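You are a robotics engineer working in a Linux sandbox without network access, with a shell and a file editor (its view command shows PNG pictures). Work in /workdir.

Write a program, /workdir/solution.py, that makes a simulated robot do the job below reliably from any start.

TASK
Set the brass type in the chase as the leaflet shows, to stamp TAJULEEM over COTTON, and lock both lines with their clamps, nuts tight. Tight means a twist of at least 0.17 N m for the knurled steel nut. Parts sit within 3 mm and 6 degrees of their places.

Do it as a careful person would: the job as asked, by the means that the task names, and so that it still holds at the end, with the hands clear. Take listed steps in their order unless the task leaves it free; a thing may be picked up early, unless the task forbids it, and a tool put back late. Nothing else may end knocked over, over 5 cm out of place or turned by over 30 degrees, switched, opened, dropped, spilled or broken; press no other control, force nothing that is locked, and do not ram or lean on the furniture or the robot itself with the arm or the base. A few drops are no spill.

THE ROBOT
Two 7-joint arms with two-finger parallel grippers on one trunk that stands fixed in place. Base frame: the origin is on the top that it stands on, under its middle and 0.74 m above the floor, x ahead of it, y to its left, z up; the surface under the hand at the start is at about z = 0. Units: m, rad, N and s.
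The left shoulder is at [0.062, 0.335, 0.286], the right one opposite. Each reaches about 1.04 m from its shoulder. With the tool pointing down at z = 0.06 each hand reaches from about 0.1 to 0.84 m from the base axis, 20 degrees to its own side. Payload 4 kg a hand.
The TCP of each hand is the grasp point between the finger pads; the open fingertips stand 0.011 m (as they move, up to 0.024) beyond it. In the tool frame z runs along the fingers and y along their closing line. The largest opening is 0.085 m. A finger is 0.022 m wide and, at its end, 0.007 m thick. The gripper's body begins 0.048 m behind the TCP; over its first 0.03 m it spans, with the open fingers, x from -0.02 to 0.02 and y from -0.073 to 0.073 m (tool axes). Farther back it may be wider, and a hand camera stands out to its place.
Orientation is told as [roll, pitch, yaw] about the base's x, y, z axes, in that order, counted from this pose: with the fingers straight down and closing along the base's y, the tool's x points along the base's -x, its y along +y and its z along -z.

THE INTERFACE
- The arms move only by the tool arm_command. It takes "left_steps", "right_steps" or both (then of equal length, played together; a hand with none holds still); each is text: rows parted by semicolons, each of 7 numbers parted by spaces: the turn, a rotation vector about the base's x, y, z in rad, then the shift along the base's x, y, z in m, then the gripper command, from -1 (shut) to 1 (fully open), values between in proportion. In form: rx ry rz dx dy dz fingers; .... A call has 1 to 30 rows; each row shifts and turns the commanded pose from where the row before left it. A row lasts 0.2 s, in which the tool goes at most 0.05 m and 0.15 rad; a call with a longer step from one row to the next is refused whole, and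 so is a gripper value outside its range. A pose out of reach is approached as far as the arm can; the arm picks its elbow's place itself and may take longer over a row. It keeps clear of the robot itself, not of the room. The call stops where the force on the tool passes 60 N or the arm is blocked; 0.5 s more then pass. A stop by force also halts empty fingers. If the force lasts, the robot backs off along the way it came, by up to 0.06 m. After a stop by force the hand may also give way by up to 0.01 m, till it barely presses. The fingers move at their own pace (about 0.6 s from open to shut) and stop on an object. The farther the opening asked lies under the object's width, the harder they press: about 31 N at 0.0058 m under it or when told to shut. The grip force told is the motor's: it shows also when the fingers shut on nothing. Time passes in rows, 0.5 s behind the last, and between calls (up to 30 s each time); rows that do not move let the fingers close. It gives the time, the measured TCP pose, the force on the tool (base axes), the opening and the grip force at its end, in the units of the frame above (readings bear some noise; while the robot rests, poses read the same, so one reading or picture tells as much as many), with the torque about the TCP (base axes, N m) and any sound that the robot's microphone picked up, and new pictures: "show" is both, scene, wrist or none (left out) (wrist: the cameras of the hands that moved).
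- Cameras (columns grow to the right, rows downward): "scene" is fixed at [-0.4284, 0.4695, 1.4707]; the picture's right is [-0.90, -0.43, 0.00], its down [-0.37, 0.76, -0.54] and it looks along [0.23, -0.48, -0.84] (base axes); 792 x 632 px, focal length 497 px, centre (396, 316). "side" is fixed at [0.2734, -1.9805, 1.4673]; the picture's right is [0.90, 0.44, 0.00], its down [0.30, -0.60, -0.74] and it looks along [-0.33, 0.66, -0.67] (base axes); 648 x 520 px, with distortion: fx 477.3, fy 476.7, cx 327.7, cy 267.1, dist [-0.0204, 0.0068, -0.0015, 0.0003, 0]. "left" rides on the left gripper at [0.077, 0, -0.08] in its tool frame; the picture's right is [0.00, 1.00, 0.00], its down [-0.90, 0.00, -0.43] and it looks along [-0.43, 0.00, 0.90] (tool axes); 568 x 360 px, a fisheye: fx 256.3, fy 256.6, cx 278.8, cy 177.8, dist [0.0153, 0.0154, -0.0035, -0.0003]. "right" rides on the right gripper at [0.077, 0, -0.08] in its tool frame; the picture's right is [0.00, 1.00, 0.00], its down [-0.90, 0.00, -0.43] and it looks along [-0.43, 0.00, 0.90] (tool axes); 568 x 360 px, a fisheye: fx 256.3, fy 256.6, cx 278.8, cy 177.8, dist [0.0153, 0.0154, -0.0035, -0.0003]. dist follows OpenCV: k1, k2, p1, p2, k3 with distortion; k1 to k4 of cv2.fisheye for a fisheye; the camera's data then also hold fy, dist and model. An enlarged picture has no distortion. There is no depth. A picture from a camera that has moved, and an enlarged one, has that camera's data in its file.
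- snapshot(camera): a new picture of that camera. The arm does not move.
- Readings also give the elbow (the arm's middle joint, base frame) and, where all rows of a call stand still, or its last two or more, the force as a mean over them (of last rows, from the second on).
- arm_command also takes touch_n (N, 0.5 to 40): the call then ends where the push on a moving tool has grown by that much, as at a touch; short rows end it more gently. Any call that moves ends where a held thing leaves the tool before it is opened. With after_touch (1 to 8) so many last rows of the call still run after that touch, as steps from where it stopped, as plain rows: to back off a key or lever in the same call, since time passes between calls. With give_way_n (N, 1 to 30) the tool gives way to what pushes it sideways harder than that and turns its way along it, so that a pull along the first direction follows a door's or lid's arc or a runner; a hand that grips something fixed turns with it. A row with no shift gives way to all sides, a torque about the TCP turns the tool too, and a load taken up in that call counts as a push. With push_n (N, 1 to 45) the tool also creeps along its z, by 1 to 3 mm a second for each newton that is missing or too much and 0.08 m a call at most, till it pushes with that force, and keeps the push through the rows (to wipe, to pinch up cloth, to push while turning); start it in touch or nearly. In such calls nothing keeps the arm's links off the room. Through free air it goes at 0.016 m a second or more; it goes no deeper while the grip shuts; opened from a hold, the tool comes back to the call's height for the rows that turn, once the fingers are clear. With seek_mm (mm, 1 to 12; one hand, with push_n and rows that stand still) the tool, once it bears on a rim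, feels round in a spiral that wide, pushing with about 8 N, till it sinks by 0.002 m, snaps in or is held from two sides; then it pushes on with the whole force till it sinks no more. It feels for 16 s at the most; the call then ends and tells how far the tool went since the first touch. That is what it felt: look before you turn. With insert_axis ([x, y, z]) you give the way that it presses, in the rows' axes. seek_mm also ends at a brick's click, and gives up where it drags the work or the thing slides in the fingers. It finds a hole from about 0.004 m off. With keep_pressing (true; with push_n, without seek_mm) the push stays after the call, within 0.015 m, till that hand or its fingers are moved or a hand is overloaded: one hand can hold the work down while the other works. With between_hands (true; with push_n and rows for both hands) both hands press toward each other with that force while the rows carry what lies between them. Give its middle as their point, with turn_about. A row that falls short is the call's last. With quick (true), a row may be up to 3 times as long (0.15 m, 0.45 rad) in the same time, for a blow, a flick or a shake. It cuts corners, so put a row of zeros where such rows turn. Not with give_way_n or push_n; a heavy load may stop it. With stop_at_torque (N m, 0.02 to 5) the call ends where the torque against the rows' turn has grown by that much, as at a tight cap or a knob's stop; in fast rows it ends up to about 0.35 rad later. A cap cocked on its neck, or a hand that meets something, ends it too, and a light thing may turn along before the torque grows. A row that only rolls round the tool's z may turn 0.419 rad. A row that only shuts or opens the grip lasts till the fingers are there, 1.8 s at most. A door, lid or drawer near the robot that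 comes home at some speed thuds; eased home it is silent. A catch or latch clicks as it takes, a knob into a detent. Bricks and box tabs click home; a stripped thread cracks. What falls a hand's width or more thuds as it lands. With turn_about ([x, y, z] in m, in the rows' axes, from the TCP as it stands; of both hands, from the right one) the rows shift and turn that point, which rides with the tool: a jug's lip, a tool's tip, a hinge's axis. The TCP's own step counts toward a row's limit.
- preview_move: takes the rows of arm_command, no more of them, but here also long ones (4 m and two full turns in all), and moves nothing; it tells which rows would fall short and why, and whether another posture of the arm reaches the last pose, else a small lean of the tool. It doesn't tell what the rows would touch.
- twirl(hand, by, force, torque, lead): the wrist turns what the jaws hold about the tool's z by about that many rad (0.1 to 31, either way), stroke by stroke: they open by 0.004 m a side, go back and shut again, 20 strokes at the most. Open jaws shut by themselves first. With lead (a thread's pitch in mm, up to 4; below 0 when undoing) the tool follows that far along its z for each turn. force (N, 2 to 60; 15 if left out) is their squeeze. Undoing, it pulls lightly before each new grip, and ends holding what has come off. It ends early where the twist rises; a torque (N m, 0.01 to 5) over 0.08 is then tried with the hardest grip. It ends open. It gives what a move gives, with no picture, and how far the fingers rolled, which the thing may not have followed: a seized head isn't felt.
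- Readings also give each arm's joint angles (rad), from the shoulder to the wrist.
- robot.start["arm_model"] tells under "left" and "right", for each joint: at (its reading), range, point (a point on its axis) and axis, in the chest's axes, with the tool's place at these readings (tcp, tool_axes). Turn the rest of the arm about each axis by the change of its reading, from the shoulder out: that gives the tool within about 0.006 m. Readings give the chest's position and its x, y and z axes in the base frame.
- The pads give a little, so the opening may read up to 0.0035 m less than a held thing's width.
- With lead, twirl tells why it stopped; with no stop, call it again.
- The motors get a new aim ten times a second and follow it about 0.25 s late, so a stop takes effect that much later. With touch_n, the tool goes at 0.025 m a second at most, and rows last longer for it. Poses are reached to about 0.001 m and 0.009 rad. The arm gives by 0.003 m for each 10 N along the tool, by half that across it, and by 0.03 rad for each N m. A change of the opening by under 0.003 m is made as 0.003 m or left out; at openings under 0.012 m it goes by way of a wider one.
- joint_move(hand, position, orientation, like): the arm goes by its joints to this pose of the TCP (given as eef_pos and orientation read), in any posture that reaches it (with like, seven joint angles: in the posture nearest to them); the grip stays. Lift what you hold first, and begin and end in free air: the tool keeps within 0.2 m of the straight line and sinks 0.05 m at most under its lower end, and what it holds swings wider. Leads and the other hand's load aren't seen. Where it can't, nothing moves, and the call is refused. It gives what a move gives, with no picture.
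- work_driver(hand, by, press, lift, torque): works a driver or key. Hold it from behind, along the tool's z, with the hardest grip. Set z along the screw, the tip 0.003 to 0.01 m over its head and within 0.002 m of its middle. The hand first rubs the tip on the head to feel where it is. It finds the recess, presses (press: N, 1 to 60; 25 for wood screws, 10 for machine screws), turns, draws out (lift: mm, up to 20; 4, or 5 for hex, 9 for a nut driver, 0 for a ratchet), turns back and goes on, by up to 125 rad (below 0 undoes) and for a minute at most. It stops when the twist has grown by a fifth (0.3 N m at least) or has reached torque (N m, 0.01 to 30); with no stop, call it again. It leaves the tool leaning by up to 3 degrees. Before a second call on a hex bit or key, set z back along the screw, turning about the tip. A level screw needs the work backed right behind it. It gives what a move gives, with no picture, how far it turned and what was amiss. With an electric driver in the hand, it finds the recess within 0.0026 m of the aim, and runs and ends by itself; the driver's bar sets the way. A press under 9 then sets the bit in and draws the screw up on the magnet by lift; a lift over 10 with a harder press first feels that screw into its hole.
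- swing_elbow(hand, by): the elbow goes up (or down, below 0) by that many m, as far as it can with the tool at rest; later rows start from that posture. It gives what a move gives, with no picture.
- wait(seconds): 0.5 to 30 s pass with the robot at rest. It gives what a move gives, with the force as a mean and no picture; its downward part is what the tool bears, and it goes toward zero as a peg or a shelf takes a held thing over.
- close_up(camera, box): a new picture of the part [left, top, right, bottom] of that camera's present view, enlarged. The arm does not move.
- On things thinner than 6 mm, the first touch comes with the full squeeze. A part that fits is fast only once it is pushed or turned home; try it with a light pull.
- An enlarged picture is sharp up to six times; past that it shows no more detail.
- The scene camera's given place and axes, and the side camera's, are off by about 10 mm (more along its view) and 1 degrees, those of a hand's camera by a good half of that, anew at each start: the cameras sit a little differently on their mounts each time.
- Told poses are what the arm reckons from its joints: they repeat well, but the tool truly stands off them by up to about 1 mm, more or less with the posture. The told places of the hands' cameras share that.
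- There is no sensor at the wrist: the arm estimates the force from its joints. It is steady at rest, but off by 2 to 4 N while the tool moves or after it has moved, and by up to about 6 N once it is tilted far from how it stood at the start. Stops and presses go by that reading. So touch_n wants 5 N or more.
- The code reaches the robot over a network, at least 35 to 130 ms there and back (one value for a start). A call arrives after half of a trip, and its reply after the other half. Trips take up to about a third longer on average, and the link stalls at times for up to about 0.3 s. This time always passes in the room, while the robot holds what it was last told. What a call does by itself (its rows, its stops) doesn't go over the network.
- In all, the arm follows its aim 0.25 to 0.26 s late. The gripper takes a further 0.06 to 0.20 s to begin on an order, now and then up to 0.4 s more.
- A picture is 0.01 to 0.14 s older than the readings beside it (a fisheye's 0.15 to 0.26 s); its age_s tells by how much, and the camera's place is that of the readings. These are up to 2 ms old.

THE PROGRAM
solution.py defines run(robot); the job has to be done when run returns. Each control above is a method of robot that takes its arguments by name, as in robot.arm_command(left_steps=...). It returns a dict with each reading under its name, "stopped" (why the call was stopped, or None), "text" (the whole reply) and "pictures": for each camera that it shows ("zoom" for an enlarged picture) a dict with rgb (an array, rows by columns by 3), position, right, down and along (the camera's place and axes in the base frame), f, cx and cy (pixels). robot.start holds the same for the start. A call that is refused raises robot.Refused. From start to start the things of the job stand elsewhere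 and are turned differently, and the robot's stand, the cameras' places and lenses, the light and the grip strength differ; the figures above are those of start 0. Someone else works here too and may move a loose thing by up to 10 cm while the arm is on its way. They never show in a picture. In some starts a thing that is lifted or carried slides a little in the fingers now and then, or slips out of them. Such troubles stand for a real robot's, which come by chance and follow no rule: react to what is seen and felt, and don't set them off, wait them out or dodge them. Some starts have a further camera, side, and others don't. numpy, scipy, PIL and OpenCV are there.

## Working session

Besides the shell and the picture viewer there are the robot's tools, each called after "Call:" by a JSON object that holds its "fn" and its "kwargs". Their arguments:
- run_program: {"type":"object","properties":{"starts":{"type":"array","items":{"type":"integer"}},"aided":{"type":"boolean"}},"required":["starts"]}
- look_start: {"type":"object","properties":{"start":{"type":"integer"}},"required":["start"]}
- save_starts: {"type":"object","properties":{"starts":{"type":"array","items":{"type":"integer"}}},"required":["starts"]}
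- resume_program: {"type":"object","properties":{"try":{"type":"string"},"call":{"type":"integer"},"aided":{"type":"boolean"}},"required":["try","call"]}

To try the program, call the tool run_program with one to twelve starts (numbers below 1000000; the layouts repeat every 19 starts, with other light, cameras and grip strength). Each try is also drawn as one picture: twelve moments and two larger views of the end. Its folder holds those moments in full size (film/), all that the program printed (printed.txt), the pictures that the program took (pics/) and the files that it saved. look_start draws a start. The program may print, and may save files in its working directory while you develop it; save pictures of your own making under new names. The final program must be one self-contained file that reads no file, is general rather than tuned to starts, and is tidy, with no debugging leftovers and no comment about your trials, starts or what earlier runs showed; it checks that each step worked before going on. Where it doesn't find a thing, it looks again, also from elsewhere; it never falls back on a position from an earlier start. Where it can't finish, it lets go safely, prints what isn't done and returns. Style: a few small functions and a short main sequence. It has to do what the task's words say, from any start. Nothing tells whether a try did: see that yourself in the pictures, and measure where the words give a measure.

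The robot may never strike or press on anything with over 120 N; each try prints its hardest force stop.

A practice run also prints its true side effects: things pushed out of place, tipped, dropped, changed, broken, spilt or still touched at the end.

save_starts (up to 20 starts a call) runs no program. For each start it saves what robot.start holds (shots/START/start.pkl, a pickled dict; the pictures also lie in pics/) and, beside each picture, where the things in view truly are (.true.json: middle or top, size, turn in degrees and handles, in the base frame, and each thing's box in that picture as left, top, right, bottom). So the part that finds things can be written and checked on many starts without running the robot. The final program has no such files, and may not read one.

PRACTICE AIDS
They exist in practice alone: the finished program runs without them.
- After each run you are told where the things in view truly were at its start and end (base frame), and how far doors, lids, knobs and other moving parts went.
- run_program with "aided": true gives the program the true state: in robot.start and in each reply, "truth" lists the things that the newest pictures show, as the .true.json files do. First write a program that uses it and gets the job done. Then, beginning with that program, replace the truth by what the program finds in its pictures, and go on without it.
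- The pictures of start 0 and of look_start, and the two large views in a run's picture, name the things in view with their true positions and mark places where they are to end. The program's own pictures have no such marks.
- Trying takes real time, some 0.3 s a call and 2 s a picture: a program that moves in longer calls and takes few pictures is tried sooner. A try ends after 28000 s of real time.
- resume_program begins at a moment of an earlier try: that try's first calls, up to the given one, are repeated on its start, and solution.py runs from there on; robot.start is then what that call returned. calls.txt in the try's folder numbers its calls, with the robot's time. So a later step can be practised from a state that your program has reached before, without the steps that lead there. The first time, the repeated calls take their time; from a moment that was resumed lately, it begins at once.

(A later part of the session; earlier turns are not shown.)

```bash
cd /workdir && ls && wc -l src/* dev/try1.py && cat dev/build.sh && cat dev/try1.py dev/logger.py
```

```text
__pycache__
dev
m1.png
m2.png
pics
runs
shots
solution.py
src
start0
   73 src/a_base.py
  149 src/b_shapes.py
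  132 src/c_arm.py
   80 src/d_view.py
   64 src/e_fit.py
  152 src/e_parts.py
  133 src/f_room.py
  159 src/g_search.py
  223 src/h_handle.py
   19 src/z_main.py
   13 dev/try1.py
 1197 total
#!/bin/bash
# usage: build.sh [tail]  -> core.py (clean) and solution.py (clean + dev tail)
cd /workdir
cat src/*.py > dev/core.py
if [ -n "$1" ]; then cat dev/core.py dev/logger.py dev/$1 > solution.py; else cp dev/core.py solution.py; fi
python3 -m py_compile solution.py && wc -l dev/core.py


def run(robot):
    robot = Logged(robot); room = Room(robot); t0 = _time.process_time()
    find_chase(room)
    for arm in room.arms: calibrate(room, arm)
    robot.note('room', room.middle, room.leaflet, room.chase, [a.camera_fix for a in room.arms])
    for name, slot in list(slots())[:3]:
        print('==', name, 'call', robot.n, 'cpu', round(_time.process_time() - t0))
        part = find(room, name)
        plan = seating_plan(room, part, slot)
        take(room, part, plan); seat(room, part, plan); sits_right(room, part, plan)
        room.locked.append((part.shape, slot))


import pickle as _pickle, time as _time
class Logged:
    """dev only: records every call and reply"""
    def __init__(self, robot):
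        self._r = robot; self.start = robot.start; self.Refused = robot.Refused
        self._f = open('log.pkl', 'wb'); self.n = 0; self.truth = robot.start.get('truth')
        self._put('start', {}, robot.start)
    def _put(self, name, kw, reply):
        if isinstance(reply, dict):
            reply = dict(reply)
            reply['pictures'] = {c: {**p, 'rgb': cv2.imencode('.png', p['rgb'])[1]} for c, p in reply.get('pictures', {}).items()}
        _pickle.dump((name, kw, reply), self._f); self._f.flush()
    def note(self, *what): _pickle.dump(('note', {}, what), self._f); self._f.flush()
    def __getattr__(self, name):
        def call(**kw):
            self.n += 1
            try: reply = getattr(self._r, name)(**kw)
            except self.Refused as e:
                self._put(name, kw, str(e)); raise
            self._put(name, kw, reply); self.last = reply
            if reply.get('truth'): self.truth = reply['truth']
            return reply
        return call
```

```bash
cd /workdir && cat src/a_base.py src/b_shapes.py src/c_arm.py
```

```text
"""Sets two lines of brass type in a chase and locks them with clamps and nuts."""
import collections
import functools
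import itertools

import cv2
import numpy as np
from scipy.spatial.transform import Rotation, Slerp

MM = 0.001
EX, EY, EZ = np.eye(3)
inv, norm = np.linalg.inv, np.linalg.norm


class Trouble(Exception):
    """A step did not work out; the message says how."""


class Missing(Trouble):
    """A part is nowhere to be seen."""


# ---------------------------------------------------------------- geometry

def frame(place=(0, 0, 0), turn=(0, 0, 0)):
    pose = np.eye(4)
    pose[:3, :3] = Rotation.from_rotvec(turn).as_matrix()
    pose[:3, 3] = place
    return pose


def moved(pose, points):
    return np.asarray(points) @ pose[:3, :3].T + pose[:3, 3]


def all_moved(poses, points):
    return np.einsum('nij,kj->nki', poses[:, :3, :3], points) + poses[:, None, :3, 3]


def turn_of(pose):
    return Rotation.from_matrix(pose[:3, :3]).as_rotvec()


def yaw_of(pose):
    return np.arctan2(pose[1, 0] - pose[0, 1], pose[0, 0] + pose[1, 1])


def wrapped(angle):
    return (angle + np.pi) % (2 * np.pi) - np.pi


def near(pose, other, distance, angle):
    between = inv(pose) @ other
    return norm(between[:3, 3]) < distance and norm(turn_of(between)) < angle


def grid(*axes):
    return np.stack(np.meshgrid(*axes, indexing='ij'), -1).reshape(-1, len(axes))


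def crosses(start, ends, boxes):
    """Tells for each end whether the line to it passes through one of the boxes."""
    t = (boxes[:, :, None] - start) / (ends - start + 1e-12)
    enter, leave = t.min(1).max(-1), t.max(1).min(-1)
    return ((enter < leave) & (enter < 1) & (leave > 0)).any(0)


def within(points, boxes, margin=0.0):
    points = points[..., None, :]
    return ((points > boxes[:, 0] - margin) & (points < boxes[:, 1] + margin)).all(-1).any(-1)


DOWN = frame(turn=np.pi * EY)


# ---------------------------------------------------------------- the things of the job, in mm

UNSEEN, BENCH, WOOD, STEEL, BLUE, BRASS, OTHER = range(7)
DEPTH, BODY, TYPE_HEIGHT = 20.8, 21.8, 23.3
CHANNEL, FLOOR, RAILS, STOP, STUD, STUD_TOP = 26.15, 7.1, 16.9, 87.5, -74.1, 28.4
HOLE, TAIL = -16.0, 10.8
# Width of each sort, and the outlines of its mirrored letter in tenths of a mm.
SORTS = {
    'T': (13.8, '-14,-75 -14,51 -57,51 -57,75 57,75 57,51 14,51 14,-75'),
    'A': (16.3, '-69,-75 -18,75 18,75 69,-75 40,-75 26,-37 -26,-37 -40,-75|20,-12 0,47 -20,-12'),
    'J': (11.2, '21,-70 5,-75 -14,-74 -28,-67 -39,-54 -44,-30 -44,75 10,75 10,51 -15,51 -16,-33 -12,-45 -3,-51 '
                '10,-46 18,-30 44,-34 37,-56'),
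    'U': (15.4, '-65,75 -34,75 -33,-28 -21,-45 0,-51 21,-45 33,-28 34,75 65,75 66,-23 57,-52 36,-69 0,-75 '
                '-36,-69 -57,-52 -66,-23'),
    'L': (12.3, '-50,-75 -50,-51 21,-51 21,75 50,75 50,-75'),
    'E': (13.0, '-54,-75 -54,-51 25,-51 25,-11 -44,-11 -44,13 25,13 25,51 -50,51 -50,75 54,75 54,-75'),
    'M': (19.3, '-85,-75 -85,75 -38,75 0,-32 38,75 85,75 85,-75 54,-75 54,39 13,-75 -13,-75 -54,39 -54,-75'),
    'C': (14.6, '-4,-75 -37,-68 -53,-54 -61,-32 -39,-24 -26,-45 -5,-51 17,-43 30,-22 33,5 27,33 14,48 -5,52 '
                '-26,45 -39,28 -61,37 -51,58 -32,71 -4,75 31,65 50,47 61,14 59,-20 48,-48 27,-68'),
    'O': (17.1, '0,75 30,70 54,54 69,30 74,0 69,-30 54,-54 30,-70 0,-75 -30,-70 -54,-54 -69,-30 -74,0 -69,30 '
                '-54,54 -30,70|0,51 23,45 38,26 42,0 38,-26 23,-45 0,-51 -23,-45 -38,-26 -42,0 -38,26 -23,45'),
    'N': (15.8, '-68,-75 -68,75 -38,75 -38,-36 29,75 68,75 68,-75 38,-75 38,36 -29,-75')}


def loop(corners, z):
    return [(x, y, z) for x, y in [*corners, corners[0]]]


def oblong(half_x, half_y):
    return [(-half_x, -half_y), (half_x, -half_y), (half_x, half_y), (-half_x, half_y)]


def circle(x, y, radius, count=12):
    return [(x + radius * np.cos(a), y + radius * np.sin(a)) for a in np.arange(count) * 2 * np.pi / count]


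def box_lines(width, depth, height):
    corners = oblong(width / 2, depth / 2)
    return [loop(corners, 0), loop(corners, height)] + [[(*c, 0), (*c, height)] for c in corners]


class Shape:
    """A thing's solid blocks, the edges that show on it and the faces by which it is known."""

    def __init__(self, name, material, blocks, lines, step=1.5):
        self.name, self.material, self.blocks = name, material, np.array(blocks, float) * MM
        self.low, self.high = self.blocks[:, 0].min(0), self.blocks[:, 1].max(0)
        self.middle, self.size = (self.low + self.high) / 2, self.high - self.low
        self.corners = np.concatenate([grid(*block.T) for block in self.blocks])
        points, tangents = [], []
        for a, b in np.array([pair for line in lines for pair in zip(line, line[1:])], float):
            count = max(int(norm(b - a) / step), 1)
            points += [a + (b - a) * (i + 0.5) / count for i in range(count)]
            tangents += [(b - a) / norm(b - a)] * count
        self.points, self.tangents = np.array(points) * MM, np.array(tangents)
        self.faces, self.alike = [], [np.eye(4)]

    def with_face(self, outlines, place, turn=(0, 0, 0), half=None):
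        """Adds a face: light outlines on a dark ground of the given half size, or else a patch of the material."""
        self.faces.append(Face(self, outlines, frame(np.multiply(place, MM), np.radians(turn)), half))
        return self

    def same_when_turned(self, *turns):
        self.alike += [frame(self.middle) @ frame(turn=np.radians(turn)) @ frame(-self.middle) for turn in turns]
        return self


class Face:
    PIXEL = 0.5

    def __init__(self, shape, outlines, pose, half):
        self.shape, self.pose, self.lettered = shape, pose, half is not None
        self.height = -moved(inv(pose), shape.corners)[:, 2].min()
        self.half = np.int32(np.divide(half or np.abs(outlines[0]).max(0) + 2.5, self.PIXEL))
        size = 2 * self.half + 1
        fine = np.zeros(4 * size[::-1], np.float32)
        cv2.fillPoly(fine, [np.int32(np.round(4 * (np.divide(o, self.PIXEL) + self.half) + 1.5)) for o in outlines], 1)
        pattern = cv2.GaussianBlur(cv2.resize(fine, size, interpolation=cv2.INTER_AREA), (0, 0), 0.8)
        self.pattern = (pattern - pattern.mean()) / (pattern.std() * pattern.size)


def box_shape(name, material, width, depth, height, lines=()):
    blocks = [[(-width / 2, -depth / 2, 0), (width / 2, depth / 2, height)]]
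    return Shape(name, material, blocks, box_lines(width, depth, height) + list(lines))


def letter_shape(name):
    width, text = SORTS[name]
    outlines = [np.array([pair.split(',') for pair in part.split()], float) / 10 for part in text.split('|')]
    shape = box_shape(name, BRASS, width, DEPTH, BODY, [loop(o, TYPE_HEIGHT) for o in outlines])
    shape.with_face(outlines, (0, 0, TYPE_HEIGHT), half=(width / 2 - 0.2, DEPTH / 2 - 0.7))
    return shape.same_when_turned((0, 0, 180)) if name in 'ON' else shape


def block_shape(width, height):
    """A sort that has fallen over, so that its letter can't be read from above."""
    return box_shape('block', BRASS, width, BODY, height).with_face([oblong(width / 2, BODY / 2)], (0, 0, height))


def spacer_shape(width=11.2, height=19.0):
    shape = box_shape('spacer', STEEL, width, DEPTH, height).same_when_turned((180, 0, 0), (0, 180, 0), (0, 0, 180))
    shape.with_face([oblong(width / 2, DEPTH / 2)], (0, 0, height))
    shape.with_face([oblong(width / 2, height / 2)], (0, DEPTH / 2, height / 2), (-90, 0, 0))
    return shape.with_face([oblong(height / 2, DEPTH / 2)], (width / 2, 0, height / 2), (0, 90, 0))


def clamp_shape(end=27.9, neck=14.0, height=20.0):
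    y = DEPTH / 2
    side = [(-end, 0), (end - 2.5, 0), (end, 4.7), (end, height), (neck, height), (neck, TAIL), (-end, TAIL)]
    lines = [[(x, at, z) for x, z in side + side[:1]] for at in (-y, y)] + [[(x, -y, z), (x, y, z)] for x, z in side]
    lines += [loop(circle(HOLE, 0, 3.5), z) for z in (0, TAIL)]
    shape = Shape('clamp', BLUE, [[(-end, -y, 0), (end - 2.5, y, TAIL)], [(neck, -y, 4.7), (end, y, height)]], lines)
    for turn, z in [((0, 0, 0), TAIL), ((0, 0, 180), TAIL), ((180, 0, 0), 0), ((0, 180, 0), 0)]:
        shape.with_face([oblong(end, y)], (0, 0, z), turn)
    for sign in (-1, 1):
        outline = [(x, sign * (z - height / 2)) for x, z in side]
        shape.with_face([outline], (0, -sign * y, height / 2), (sign * 90, 0, 0))
    return shape


def nut_shape(radius=12.1, height=10.0):
    rim, hole = circle(0, 0, radius, 36), circle(0, 0, 3.3)
    blocks = [[(-x, -y, 0), (x, y, height)] for x, y in rim[1:9:2]]
    shape = Shape('nut', STEEL, blocks, [loop(rim, 0), loop(rim, height), loop(hole, height)])
    shape.same_when_turned(*[(0, 0, angle) for angle in range(30, 360, 30)])
    return shape.with_face([rim, hole], (0, 0, height))


def chase_shape(end=99.2, side=49.3, half=10.9, bevel=1.1):
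    blocks, lines = [[(-end, -side, 0), (end, side, FLOOR)]], []
    for low, high in [(-side - bevel, -CHANNEL - half), (half - CHANNEL, CHANNEL - half), (CHANNEL + half, side + bevel)]:
        blocks += [[(-end, max(low, -side), 0), (end, min(high, side), RAILS - bevel)]]
        lines += [loop([(x, y + (low + high) / 2) for x, y in oblong(end, (high - low) / 2 - bevel)], RAILS)]
        lines += [[(-STOP, y, z), (STOP, y, z)] for y in (low, high) if abs(y) < side for z in (FLOOR, RAILS - bevel)]
    for y in (-CHANNEL, CHANNEL):
        blocks += [[(low, y - half, 0), (high, y + half, RAILS)] for low, high in [(-end, -STOP), (STOP, end)]]
        lines += [[(x, y - 9, RAILS), (x, y + 9, RAILS)] for x in (-end, -STOP, STOP, end)]
        lines += [[(x, y - 9, FLOOR), (x, y + 9, FLOOR)] for x in (-STOP, STOP)]
        blocks += [[(STUD - 2, y - 2, 0), (STUD + 2, y + 2, STUD_TOP)]]
        lines += [loop(circle(STUD, y, 2.35), STUD_TOP)]
    return Shape('chase', STEEL, blocks, lines, step=3)


CHASE = chase_shape()
SHAPES = {shape.name: shape for shape in [*map(letter_shape, SORTS), spacer_shape(), clamp_shape(), nut_shape()]}
BLOCKS = [block_shape(DEPTH, 11.2)] + [block_shape(width, DEPTH) for width in (11.2, 13, 15, 17, 19)]
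FACES = [face for shape in [*SHAPES.values(), *BLOCKS] for face in shape.faces]


# ---------------------------------------------------------------- arms

UPPER_ARM, FOREARM, HAND = 0.42, 0.314, 0.31
LENS = np.array([0.077, 0, -0.08])
WIDEST = 0.085


def tip_reach(opening):
    """How far the fingertips stand beyond the TCP."""
    return np.interp(opening, [0.021, 0.03, 0.042, 0.06, WIDEST], [0.0243, 0.0236, 0.0223, 0.0188, 0.0107])


def finger_boxes(opening):
    y, z = opening / 2, tip_reach(opening)
    side = np.array([[[-0.011, y, z - 0.04], [0.011, y + 0.008, z]],
                     [[-0.018, y + 0.004, -0.06], [0.018, max(y + 0.03, 0.06), z - 0.036]]])
    return np.concatenate([side, np.sort(side * [1, -1, 1], axis=1)])


def lean_and_yaw(pose):
    axis = np.cross(-EZ, pose[:3, 2])
    lean = axis / (norm(axis) + 1e-12) * np.arccos(np.clip(-pose[2, 2], -1, 1))
    return lean, yaw_of(frame(turn=-lean) @ pose @ DOWN)


class Arm:
    def __init__(self, robot, name):
        self.robot, self.name = robot, name
        model = robot.start['arm_model'][name]
        self.shoulder = np.add(robot.start['chest position'], model['point'][1])
        self.roll_sign = -np.sign(np.dot(model['axis'][6], model['tool_axes'][2]))
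        self.camera_fix, self.bench_colour = np.eye(4), np.float32([4.5, 4.66, 4.52])
        self.grip, self.parked = WIDEST, False
        self.read(robot.start)

    def read(self, reply):
        name = self.name
        turn = Rotation.from_euler('xyz', reply[name + '_orientation']).as_rotvec()
        self.pose = frame(reply[name + '_eef_pos'], turn) @ DOWN
        self.opening = reply[name + '_grip_width']
        self.force = np.array(reply[name + '_contact_force'])
        self.roll = self.roll_sign * reply[name + '_joint angles'][6]
        return reply

    def posture(self, poses):
        """Stretch of the arm, bend of the wrist and roll of the hand, with the elbow up."""
        z, y = poses[..., :3, 2], poses[..., :3, 1]
        out = poses[..., :3, 3] - HAND * z - self.shoulder
        stretch, radius = norm(out, axis=-1), norm(out[..., :2], axis=-1)
        cosine = (stretch ** 2 + FOREARM ** 2 - UPPER_ARM ** 2) / (2 * stretch * FOREARM)
        slope = np.arctan2(out[..., 2], radius) - np.arccos(np.clip(cosine, -1, 1))
        forearm = out * [1, 1, 0] * (np.cos(slope) / radius)[..., None] + np.sin(slope)[..., None] * EZ
        hinge = np.cross(z, forearm)
        bend = np.arccos(np.clip((z * forearm).sum(-1), -1, 1))
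        return stretch, bend, np.arctan2((np.cross(y, hinge) * z).sum(-1), (y * hinge).sum(-1))

    def strain(self, poses):
        """Near 0 for easy poses, 1 and more for poses out of reach."""
        stretch, bend, roll = self.posture(poses)
        return np.max([np.abs((stretch - 0.487) / 0.225) ** 6, np.abs((bend - 1.1) / 0.88) ** 6,
                       np.abs(roll / 3.0) ** 8], axis=0)

    def way(self, start, goal, winding=0):
        """Poses from start to goal that keep the wrist away from the shoulder."""
        s = np.linspace(0, 1, 80)[:, None]
        (lean0, yaw0), (lean1, yaw1) = lean_and_yaw(start), lean_and_yaw(goal)
        yaw = yaw0 + s * (wrapped(yaw1 - yaw0) + 2 * np.pi * winding)
        poses = np.tile(DOWN, (len(s), 1, 1))
        turns = Rotation.from_rotvec(lean0 + s * (lean1 - lean0)) * Rotation.from_rotvec(yaw * EZ)
        poses[:, :3, :3] = turns.as_matrix() @ DOWN[:3, :3]
        line = start[:3, 3] + s * (goal[:3, 3] - start[:3, 3])
        out = (line - HAND * poses[:, :3, 2] - self.shoulder) * [1, 1, 0]
        radius = norm(out, axis=1, keepdims=True)
        least = radius[0] + s * (radius[-1] - radius[0])
        poses[:, :3, 3] = line + out * np.maximum(np.minimum(least, 0.29) / radius - 1, 0)
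        return poses

    def wound_way(self, start, goal, roll):
        """The way to goal on which the last joint stays clear of its ends, and its strain."""
        best = None
        for winding in (0, -1, 1):
            poses = self.way(start, goal, winding)
            rolls = np.unwrap(self.posture(poses)[2])
            rolls += 2 * np.pi * np.round((roll - rolls[0]) / (2 * np.pi))
            if best is None or abs(rolls[-1]) < best[0]:
                best = abs(rolls[-1]), poses
        return best[1]

    def rows(self, poses, pace):
        """Cuts a path that begins at the present pose into rows that the arm accepts."""
        poses = np.concatenate([[self.pose], poses])
        turns = Rotation.from_matrix(poses[:, :3, :3])
        steps = np.c_[(turns[1:] * turns[:-1].inv()).as_rotvec(), np.diff(poses[:, :3, 3], axis=0)]
        length = np.maximum(norm(steps[:, :3], axis=1) / 0.135, norm(steps[:, 3:], axis=1) / pace)
        along = np.r_[0, np.cumsum(length + 1e-9)]
        cuts = np.linspace(0, along[-1], int(along[-1]) + 2)
        places = np.array([np.interp(cuts, along, p) for p in poses[:, :3, 3].T]).T
        turns = Slerp(along, turns)(cuts)
        return np.c_[(turns[1:] * turns[:-1].inv()).as_rotvec(), np.diff(places, axis=0)]

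    def text(self, rows):
        fingers = np.clip(2 * self.grip / WIDEST - 1, -1, 1)
        return {self.name + '_steps': ';'.join(' '.join(f'{v:.5f}' for v in (*row, fingers)) for row in rows)}

    def follow(self, poses, pace=0.045, rest=1, **options):
        """Moves along the poses; tells why it stopped short, if it did."""
        rows = np.r_[self.rows(poses, pace), np.zeros((rest, 6))]
        for first in range(0, len(rows), 30):
            reply = self.read(self.robot.arm_command(**self.text(rows[first:first + 30]), **options))
            if reply['stopped']:
                return reply['stopped']
        return None

        self.grip = opening
        self.read(self.robot.arm_command(**self.text(np.zeros((1, 6)))))

    def view(self, point=None, radius=0.0):
        """A picture from the hand: all of it, or enlarged round a point."""
        if point is None:
            return View(self, self.robot.snapshot(camera=self.name)['pictures'][self.name])
        lens = self.robot.start['pictures'][self.name]
        start = Rotation.from_euler('xyz', self.robot.start[self.name + '_orientation']).as_rotvec()
        mount = inv(frame(self.robot.start[self.name + '_eef_pos'], start) @ DOWN) @ camera_pose(lens)
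        local = moved(inv(self.pose @ mount @ self.camera_fix), point)
        middle, half = lens_pixels(lens, local), max(lens['f'] * np.arctan(radius / norm(local)), 30)
        size = lens['rgb'].shape[1::-1]
        low, high = np.clip(middle - half, 0, np.subtract(size, 40)), np.clip(middle + half, 40, size)
        reply = self.robot.close_up(camera=self.name, box=[int(v) for v in (*low, *high)])
        return View(self, reply['pictures']['zoom'])
```

```bash
cd /workdir && cat src/d_view.py src/e_fit.py src/e_parts.py
```

```text
# ---------------------------------------------------------------- pictures

# Log ratios of red and of blue to green, counted from those of the bench.
TINTS = [(BENCH, 0, 0), (STEEL, 0.14, 0.12), (STEEL, 0.13, 0.22), (STEEL, 0.2, 0.05),
         (BLUE, -0.08, 0.43), (BLUE, -0.02, 0.3), (WOOD, 0.32, -0.08), (WOOD, 0.37, -0.19), (WOOD, 0.43, -0.33),
         (BRASS, 0.23, -0.24), (BRASS, 0.2, -0.5), (BRASS, 0.3, -0.55), (BRASS, 0.3, -0.85), (BRASS, 0.6, -1.1),
         (OTHER, 0.8, 0.05), (OTHER, 0.47, -0.56)]


def camera_pose(picture):
    pose = frame(picture['position'])
    pose[:3, :3] = Rotation.from_matrix(np.c_[picture['right'], picture['down'], picture['along']]).as_matrix()
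    return pose


def lens_pixels(picture, local):
    """Where points, given in the camera's frame, show in the picture."""
    if picture.get('model') == 'fisheye':
        side = np.hypot(local[..., :1], local[..., 1:2]) + 1e-9
        angle = np.arctan2(side, local[..., 2:])
        scale = angle * (1 + sum(k * angle ** (2 * i + 2) for i, k in enumerate(picture['dist']))) / side
    else:
        scale = 1 / np.maximum(local[..., 2:], 1e-4)
    return local[..., :2] * scale * [picture['f'], picture.get('fy', picture['f'])] + [picture['cx'], picture['cy']]


def sampled(image, pixels, mode=cv2.INTER_LINEAR):
    flat = np.clip(pixels.reshape(-1, 2), -9, 9999).astype(np.float32)
    padded = np.resize(flat, (len(flat) // 1024 + 1, 1024, 2))
    values = cv2.remap(image, padded, None, mode).reshape(-1, *image.shape[2:])
    return values[:len(flat)].reshape(pixels.shape[:-1] + image.shape[2:])


class View:
    def __init__(self, arm, picture):
        self.arm, self.picture, self.told = arm, picture, camera_pose(picture)
        self.tool, self.fingers = arm.pose, finger_boxes(arm.opening)
        rgb = cv2.GaussianBlur(picture['rgb'].astype(np.float32), (0, 0), 0.8)
        self.image = np.log(rgb + 10)
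        red, green, blue = cv2.split(self.image)
        greenish = (green - red > 0.08) & (green - blue > -0.03) & (green > 3.7)
        if greenish.mean() > 0.03:
            arm.bench_colour = np.median(self.image[greenish], axis=0)
        red, green, blue = cv2.split(self.image - arm.bench_colour)
        self.light, self.red, self.blue = green, red - green, blue - green
        nearest = np.argmin([(self.red - r) ** 2 + (self.blue - b) ** 2 for _, r, b in TINTS], axis=0)
        self.material = np.uint8([material for material, _, _ in TINTS])[nearest]

    @property
    def pose(self):
        return self.told @ self.arm.camera_fix

    def on_level(self, point, height):
        """Where the line of sight through a point reaches a height."""
        eye = self.pose[:3, 3]
        return eye + (point - eye) * (height - eye[2]) / (point[2] - eye[2])

    def pixels(self, points):
        return lens_pixels(self.picture, moved(inv(self.pose), points))

    def at(self, image, points):
        return sampled(image, self.pixels(points))

    def material_at(self, points):
        return sampled(self.material, self.pixels(points), cv2.INTER_NEAREST)

    def lowness(self):
        """2 where the bench shows, 1 where a tray does, 0 for all else."""
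        width = int(2.5 * MM * self.picture['f'] / self.pose[2, 3]) | 1
        lowness = np.uint8(2 * (self.material == BENCH) + (self.material == WOOD))
        return cv2.morphologyEx(lowness, cv2.MORPH_CLOSE, np.ones((width, width)))


def plan_points(pose, half_x, half_y, step):
    """Points of a pose's xy plane, as rows and columns."""
    xs, ys = (np.arange(-round(half / step), round(half / step) + 1) * step for half in (half_x, half_y))
    return moved(pose, grid(ys, xs, [0.0])[:, [1, 0, 2]]).reshape(len(ys), len(xs), 3)


# ---------------------------------------------------------------- fitting shapes to pictures

def showing(view, pose, shape, covers=()):
    """Which of a shape's edge points the view can see."""
    eye, points = view.pose[:3, 3], moved(pose, shape.points)
    size = view.image.shape[1::-1]
    seen = (np.abs(view.pixels(points) - np.divide(size, 2)) < np.divide(size, 2) - 8).all(1)
    inner = shape.blocks + np.array([[1], [-1]]) * 0.15 * MM
    for place, blocks in [(pose, inner), (view.tool, view.fingers), *covers]:
        seen &= ~crosses(moved(inv(place), eye), moved(inv(place), points), blocks)
    return seen


def edge_marks(view, pose, shape, blur, covers=()):
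    """For each visible edge point, the nearest edge in the picture and how distinct it is."""
    seen = showing(view, pose, shape, covers)
    points = moved(pose, shape.points[seen])
    pixels = view.pixels(points)
    along = view.pixels(points + MM * shape.tangents[seen] @ pose[:3, :3].T) - pixels
    along /= norm(along, axis=1, keepdims=True) + 1e-9
    across = along[:, ::-1] * [1, -1]
    scale = view.picture['f'] / moved(inv(view.pose), points)[:, 2]
    width = np.maximum(blur * scale, 1.0)
    steps = np.linspace(-2.5, 2.5, 17)
    line = pixels[:, None] + across[:, None] * (width[:, None] * steps)[..., None]
    profile = sum(sampled(view.image, line + along[:, None] * k) for k in (-1.5, 0, 1.5)) / 3
    steps = (steps[1:] + steps[:-1]) / 2
    energy = (np.diff(profile, axis=1) ** 2).sum(-1) * np.exp(-steps ** 2 / 2)
    total = energy.sum(1) + 1e-9
    target = pixels + across * (width * (energy @ steps) / total)[:, None]
    return shape.points[seen], across / scale[:, None], target, total / (total + 0.002)


def edge_share(view, pose, shape, covers=()):
    """How much of the shape's visible edges the picture bears out."""
    points, across, target, trust = edge_marks(view, pose, shape, 0.3 * MM, covers)
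    miss = ((view.pixels(moved(pose, points)) - target) * across).sum(1)
    return (trust * np.exp(-(miss / (0.2 * MM)) ** 2)).sum() / (len(points) + 1)


def align(shape, views, placed, spread, blurs, covers=()):
    """Finds the numbers x for which the shape's edges meet those in the views.

    placed(x, view) gives the shape's pose as that view reckons it; spread is the size that x may have.
    """
    x = np.zeros(len(spread))
    for blur in np.multiply(blurs, MM):
        marks = [edge_marks(view, placed(x, view), shape, blur, covers) for view in views]

        def misses(y):
            return np.concatenate([((view.pixels(moved(placed(y, view), points)) - target) * across).sum(1) / blur
                                   for view, (points, across, target, _) in zip(views, marks)])

        trust = 0.1 * np.concatenate([mark[3] for mark in marks])
        miss = misses(x)
        slope = np.array([misses(x + 1e-3 * step) - miss for step in np.diag(spread)]).T / 1e-3
        step = np.zeros(len(x))
        for _ in range(4):
            weighed = slope.T * trust / (1 + (2 * (miss + slope @ step)) ** 2)
            step = -np.linalg.solve(weighed @ slope + np.eye(len(x)), weighed @ miss + x / spread)
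        x = x + step * spread
    return x


# ---------------------------------------------------------------- finding the parts

BENCH_TOP = 1 * MM
SURE = 0.6    # least score of a fit that is believed
# How far a fit may shift and turn a part, along and about the part's own axes.
LOOSE = np.array([3 * MM, 3 * MM, 3 * MM, 0.2, 0.2, 0.2])
SLIGHT = np.array([2 * MM, 2 * MM, 2 * MM, 0.004, 0.004, 0.004])
GRIPPED = np.array([4 * MM, 1 * MM, 4 * MM, 0.01, 0.2, 0.01])


class Part:
    """A shape at a pose, known by one of its faces."""

    def __init__(self, face, pose, score=0.0, views=()):
        self.face, self.shape, self.name = face, face.shape, face.shape.name
        self.pose, self.score, self.views = pose, score, list(views)

    @property
    def middle(self):
        return moved(self.pose, self.shape.middle)

    def rank(self):
        """A letter that reads well comes before a plain patch, and one that reads badly after it."""
        return -self.score - (self.score - 0.76) * self.face.lettered


def match(face, view, plane, reach, turns=1):
    """The best place and turn, on a plane, for a face's pattern in a picture."""
    pixel = face.PIXEL * MM
    room = face.half + round(reach / pixel)
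    radius = int(norm(room)) + 1
    image = view.light if face.lettered else np.float32(view.material == face.shape.material)
    flat = cv2.GaussianBlur(view.at(image, plan_points(plane, radius * pixel, radius * pixel, pixel)), (0, 0), 0.8)
    found = []
    for angle in np.arange(turns) * 2 * np.pi / turns:
        turn = frame(turn=angle * EZ)
        warp = np.c_[turn[:2, :2], radius - turn[:2, :2] @ room]
        patch = cv2.warpAffine(flat, warp, 2 * room + 1, flags=cv2.INTER_LINEAR | cv2.WARP_INVERSE_MAP)
        inner = np.s_[face.half[1]:-face.half[1], face.half[0]:-face.half[0]]
        mean, square = (cv2.blur(values, 2 * face.half + 1)[inner] for values in (patch, patch ** 2))
        scores = cv2.matchTemplate(patch, face.pattern, cv2.TM_CCORR) / np.sqrt(square - mean ** 2 + 0.01)
        _, score, _, corner = cv2.minMaxLoc(scores)
        found.append((score, angle, *(corner + face.half - room) * pixel))
    score, angle, x, y = max(found)
    return Part(face, plane @ frame(turn=angle * EZ) @ frame([x, y, 0]) @ inv(face.pose), score)


def guesses(view, point, material, reach):
    """What a patch of some material, seen from above at a point, may be: the likeliest first."""
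    found = []
    for face in FACES:
        if face.shape.material == material:
            found.append(match(face, view, frame(view.on_level(point, face.height + 4 * MM)), reach, turns=60))
    return sorted(found, key=Part.rank)


def spot(view, middle, radius, covers=()):
    """The parts that show in a picture from above round a point, other than the covered ones."""
    points = plan_points(frame([*middle[:2], 0.018]), radius, radius, MM / 2)
    shown, found = view.material.copy(), []
    for pose, blocks in covers:
        corners = grid(*np.transpose([blocks.min((0, 1)) - 2 * MM, blocks.max((0, 1)) + 2 * MM]))
        cv2.fillConvexPoly(shown, cv2.convexHull(np.int32(view.pixels(moved(pose, corners)))), UNSEEN)
    materials = sampled(shown, view.pixels(points), cv2.INTER_NEAREST)
    for material in (BRASS, STEEL, BLUE):
        mask = cv2.morphologyEx(np.uint8(materials == material), cv2.MORPH_OPEN, np.ones((3, 3)))
        mask = cv2.morphologyEx(mask, cv2.MORPH_CLOSE, np.ones((5, 5)))
        _, _, sizes, centres = cv2.connectedComponentsWithStats(mask)
        for size, (column, row) in zip(sizes[1:], np.int32(centres[1:])):
            if 150 < size[4] < 8000 and max(size[2:4]) < 150:
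                found.append(guesses(view, points[row, column], material, 12 * MM)[0])
    return distinct([part for part in found if part.rank() < -0.65])


def distinct(parts):
    """Keeps the best of the sightings of each thing."""
    kept = []
    for part in sorted(parts, key=Part.rank):
        if all(norm((part.middle - other.middle)[:2]) > 16 * MM for other in kept):
            kept.append(part)
    return kept


def fitted(part, views, spread=LOOSE, covers=()):
    """The part moved so that its edges meet those in the views, and rated by how well they do."""
    shape, face = part.shape, part.face
    centre = part.pose @ frame(shape.middle)

    def placed(x, view):
        shift = np.r_[0, 0, 0, x[6:]].reshape(-1, 3)[views.index(view)]
        return frame(shift) @ centre @ frame(x[:3], x[3:6]) @ frame(-shape.middle)

    spread = np.r_[spread, np.full(3 * len(views) - 3, 0.8 * MM)]
    x = align(shape, views, placed, spread, (1.5, 1.5, 1, 1, 0.6, 0.6, 0.4, 0.3, 0.25), covers)
    poses = [placed(x, view) for view in views]
    pattern = max(match(face, view, pose @ face.pose, MM / 2).score * faces_camera(pose @ face.pose, view)
                  for view, pose in zip(views, poses))
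    edges = np.mean([edge_share(view, pose, shape, covers) for view, pose in zip(views, poses)])
    return Part(face, poses[0], (pattern + edges) / 2, views)


def faces_camera(plane, view):
    sight = (view.pose - plane)[:3, 3]
    return plane[:3, 2] @ sight > 0.3 * norm(sight)


def settled(part):
    """A part that is nearly flat on the bench is taken to be quite so."""
    up = part.pose[2, :3]
    axis = np.round(up)
    if up @ axis < 0.992 or abs(norm(axis) - 1) > 0.1:
        return part
    pose = frame(turn=np.cross(part.pose[:3, :3] @ axis, EZ)) @ part.pose
    pose[:3, 3] += part.middle - moved(pose, part.shape.middle)
    gap = moved(pose, part.shape.corners)[:, 2].min() - BENCH_TOP
    if gap < 4 * MM:
        top = moved(pose, part.face.pose[:3, 3])
        part.pose = frame(part.views[0].on_level(top, top[2] - gap) - top) @ pose
    return part


def identify(views, point, material):
    """The part that two close pictures show at a point; the first is taken from above."""
    found = guesses(views[0], point, material, 12 * MM)
    tried = []
    for guess in found[:6]:
        if guess.score > 0.5 and guess.rank() < found[0].rank() + 0.15:
            top = guess.pose @ guess.face.pose
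            heights = guess.face.height + np.arange(0, 26, 2) * MM
            planes = [frame(views[0].on_level(top[:3, 3], z), turn_of(top)) for z in heights]
            plane = max(planes, key=lambda plane: match(guess.face, views[1], plane, MM).score)
            tried.append(settled(fitted(Part(guess.face, plane @ inv(guess.face.pose)), views)))
    return max(tried, key=lambda part: part.score, default=None)


def sides(block):
    """The planes of a fallen sort's four upright sides."""
    for angle in np.arange(4) * np.pi / 2:
        side = frame(turn=angle * EZ)
        out = np.abs(side[:3, 0]) @ block.shape.size / 2 + 0.7 * MM
        yield block.pose @ side @ frame([out, 0, block.shape.high[2] - 8 * MM], np.pi / 2 * EY)


def read_sides(block, view):
    """The sort that a block is, if a picture shows its letter on one side."""
    found = [match(face, view, plane, 7 * MM, turns=4)
             for plane in sides(block) if faces_camera(plane, view) for face in FACES if face.lettered]
    found = [part for part in sorted(found, key=Part.rank)[:5] if part.score > 0.55]
    tried = [fitted(fitted(part, [view]), block.views + [view]) for part in found]
    return max([settled(part) for part in tried if part.score > SURE], key=lambda part: part.score, default=None)
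```

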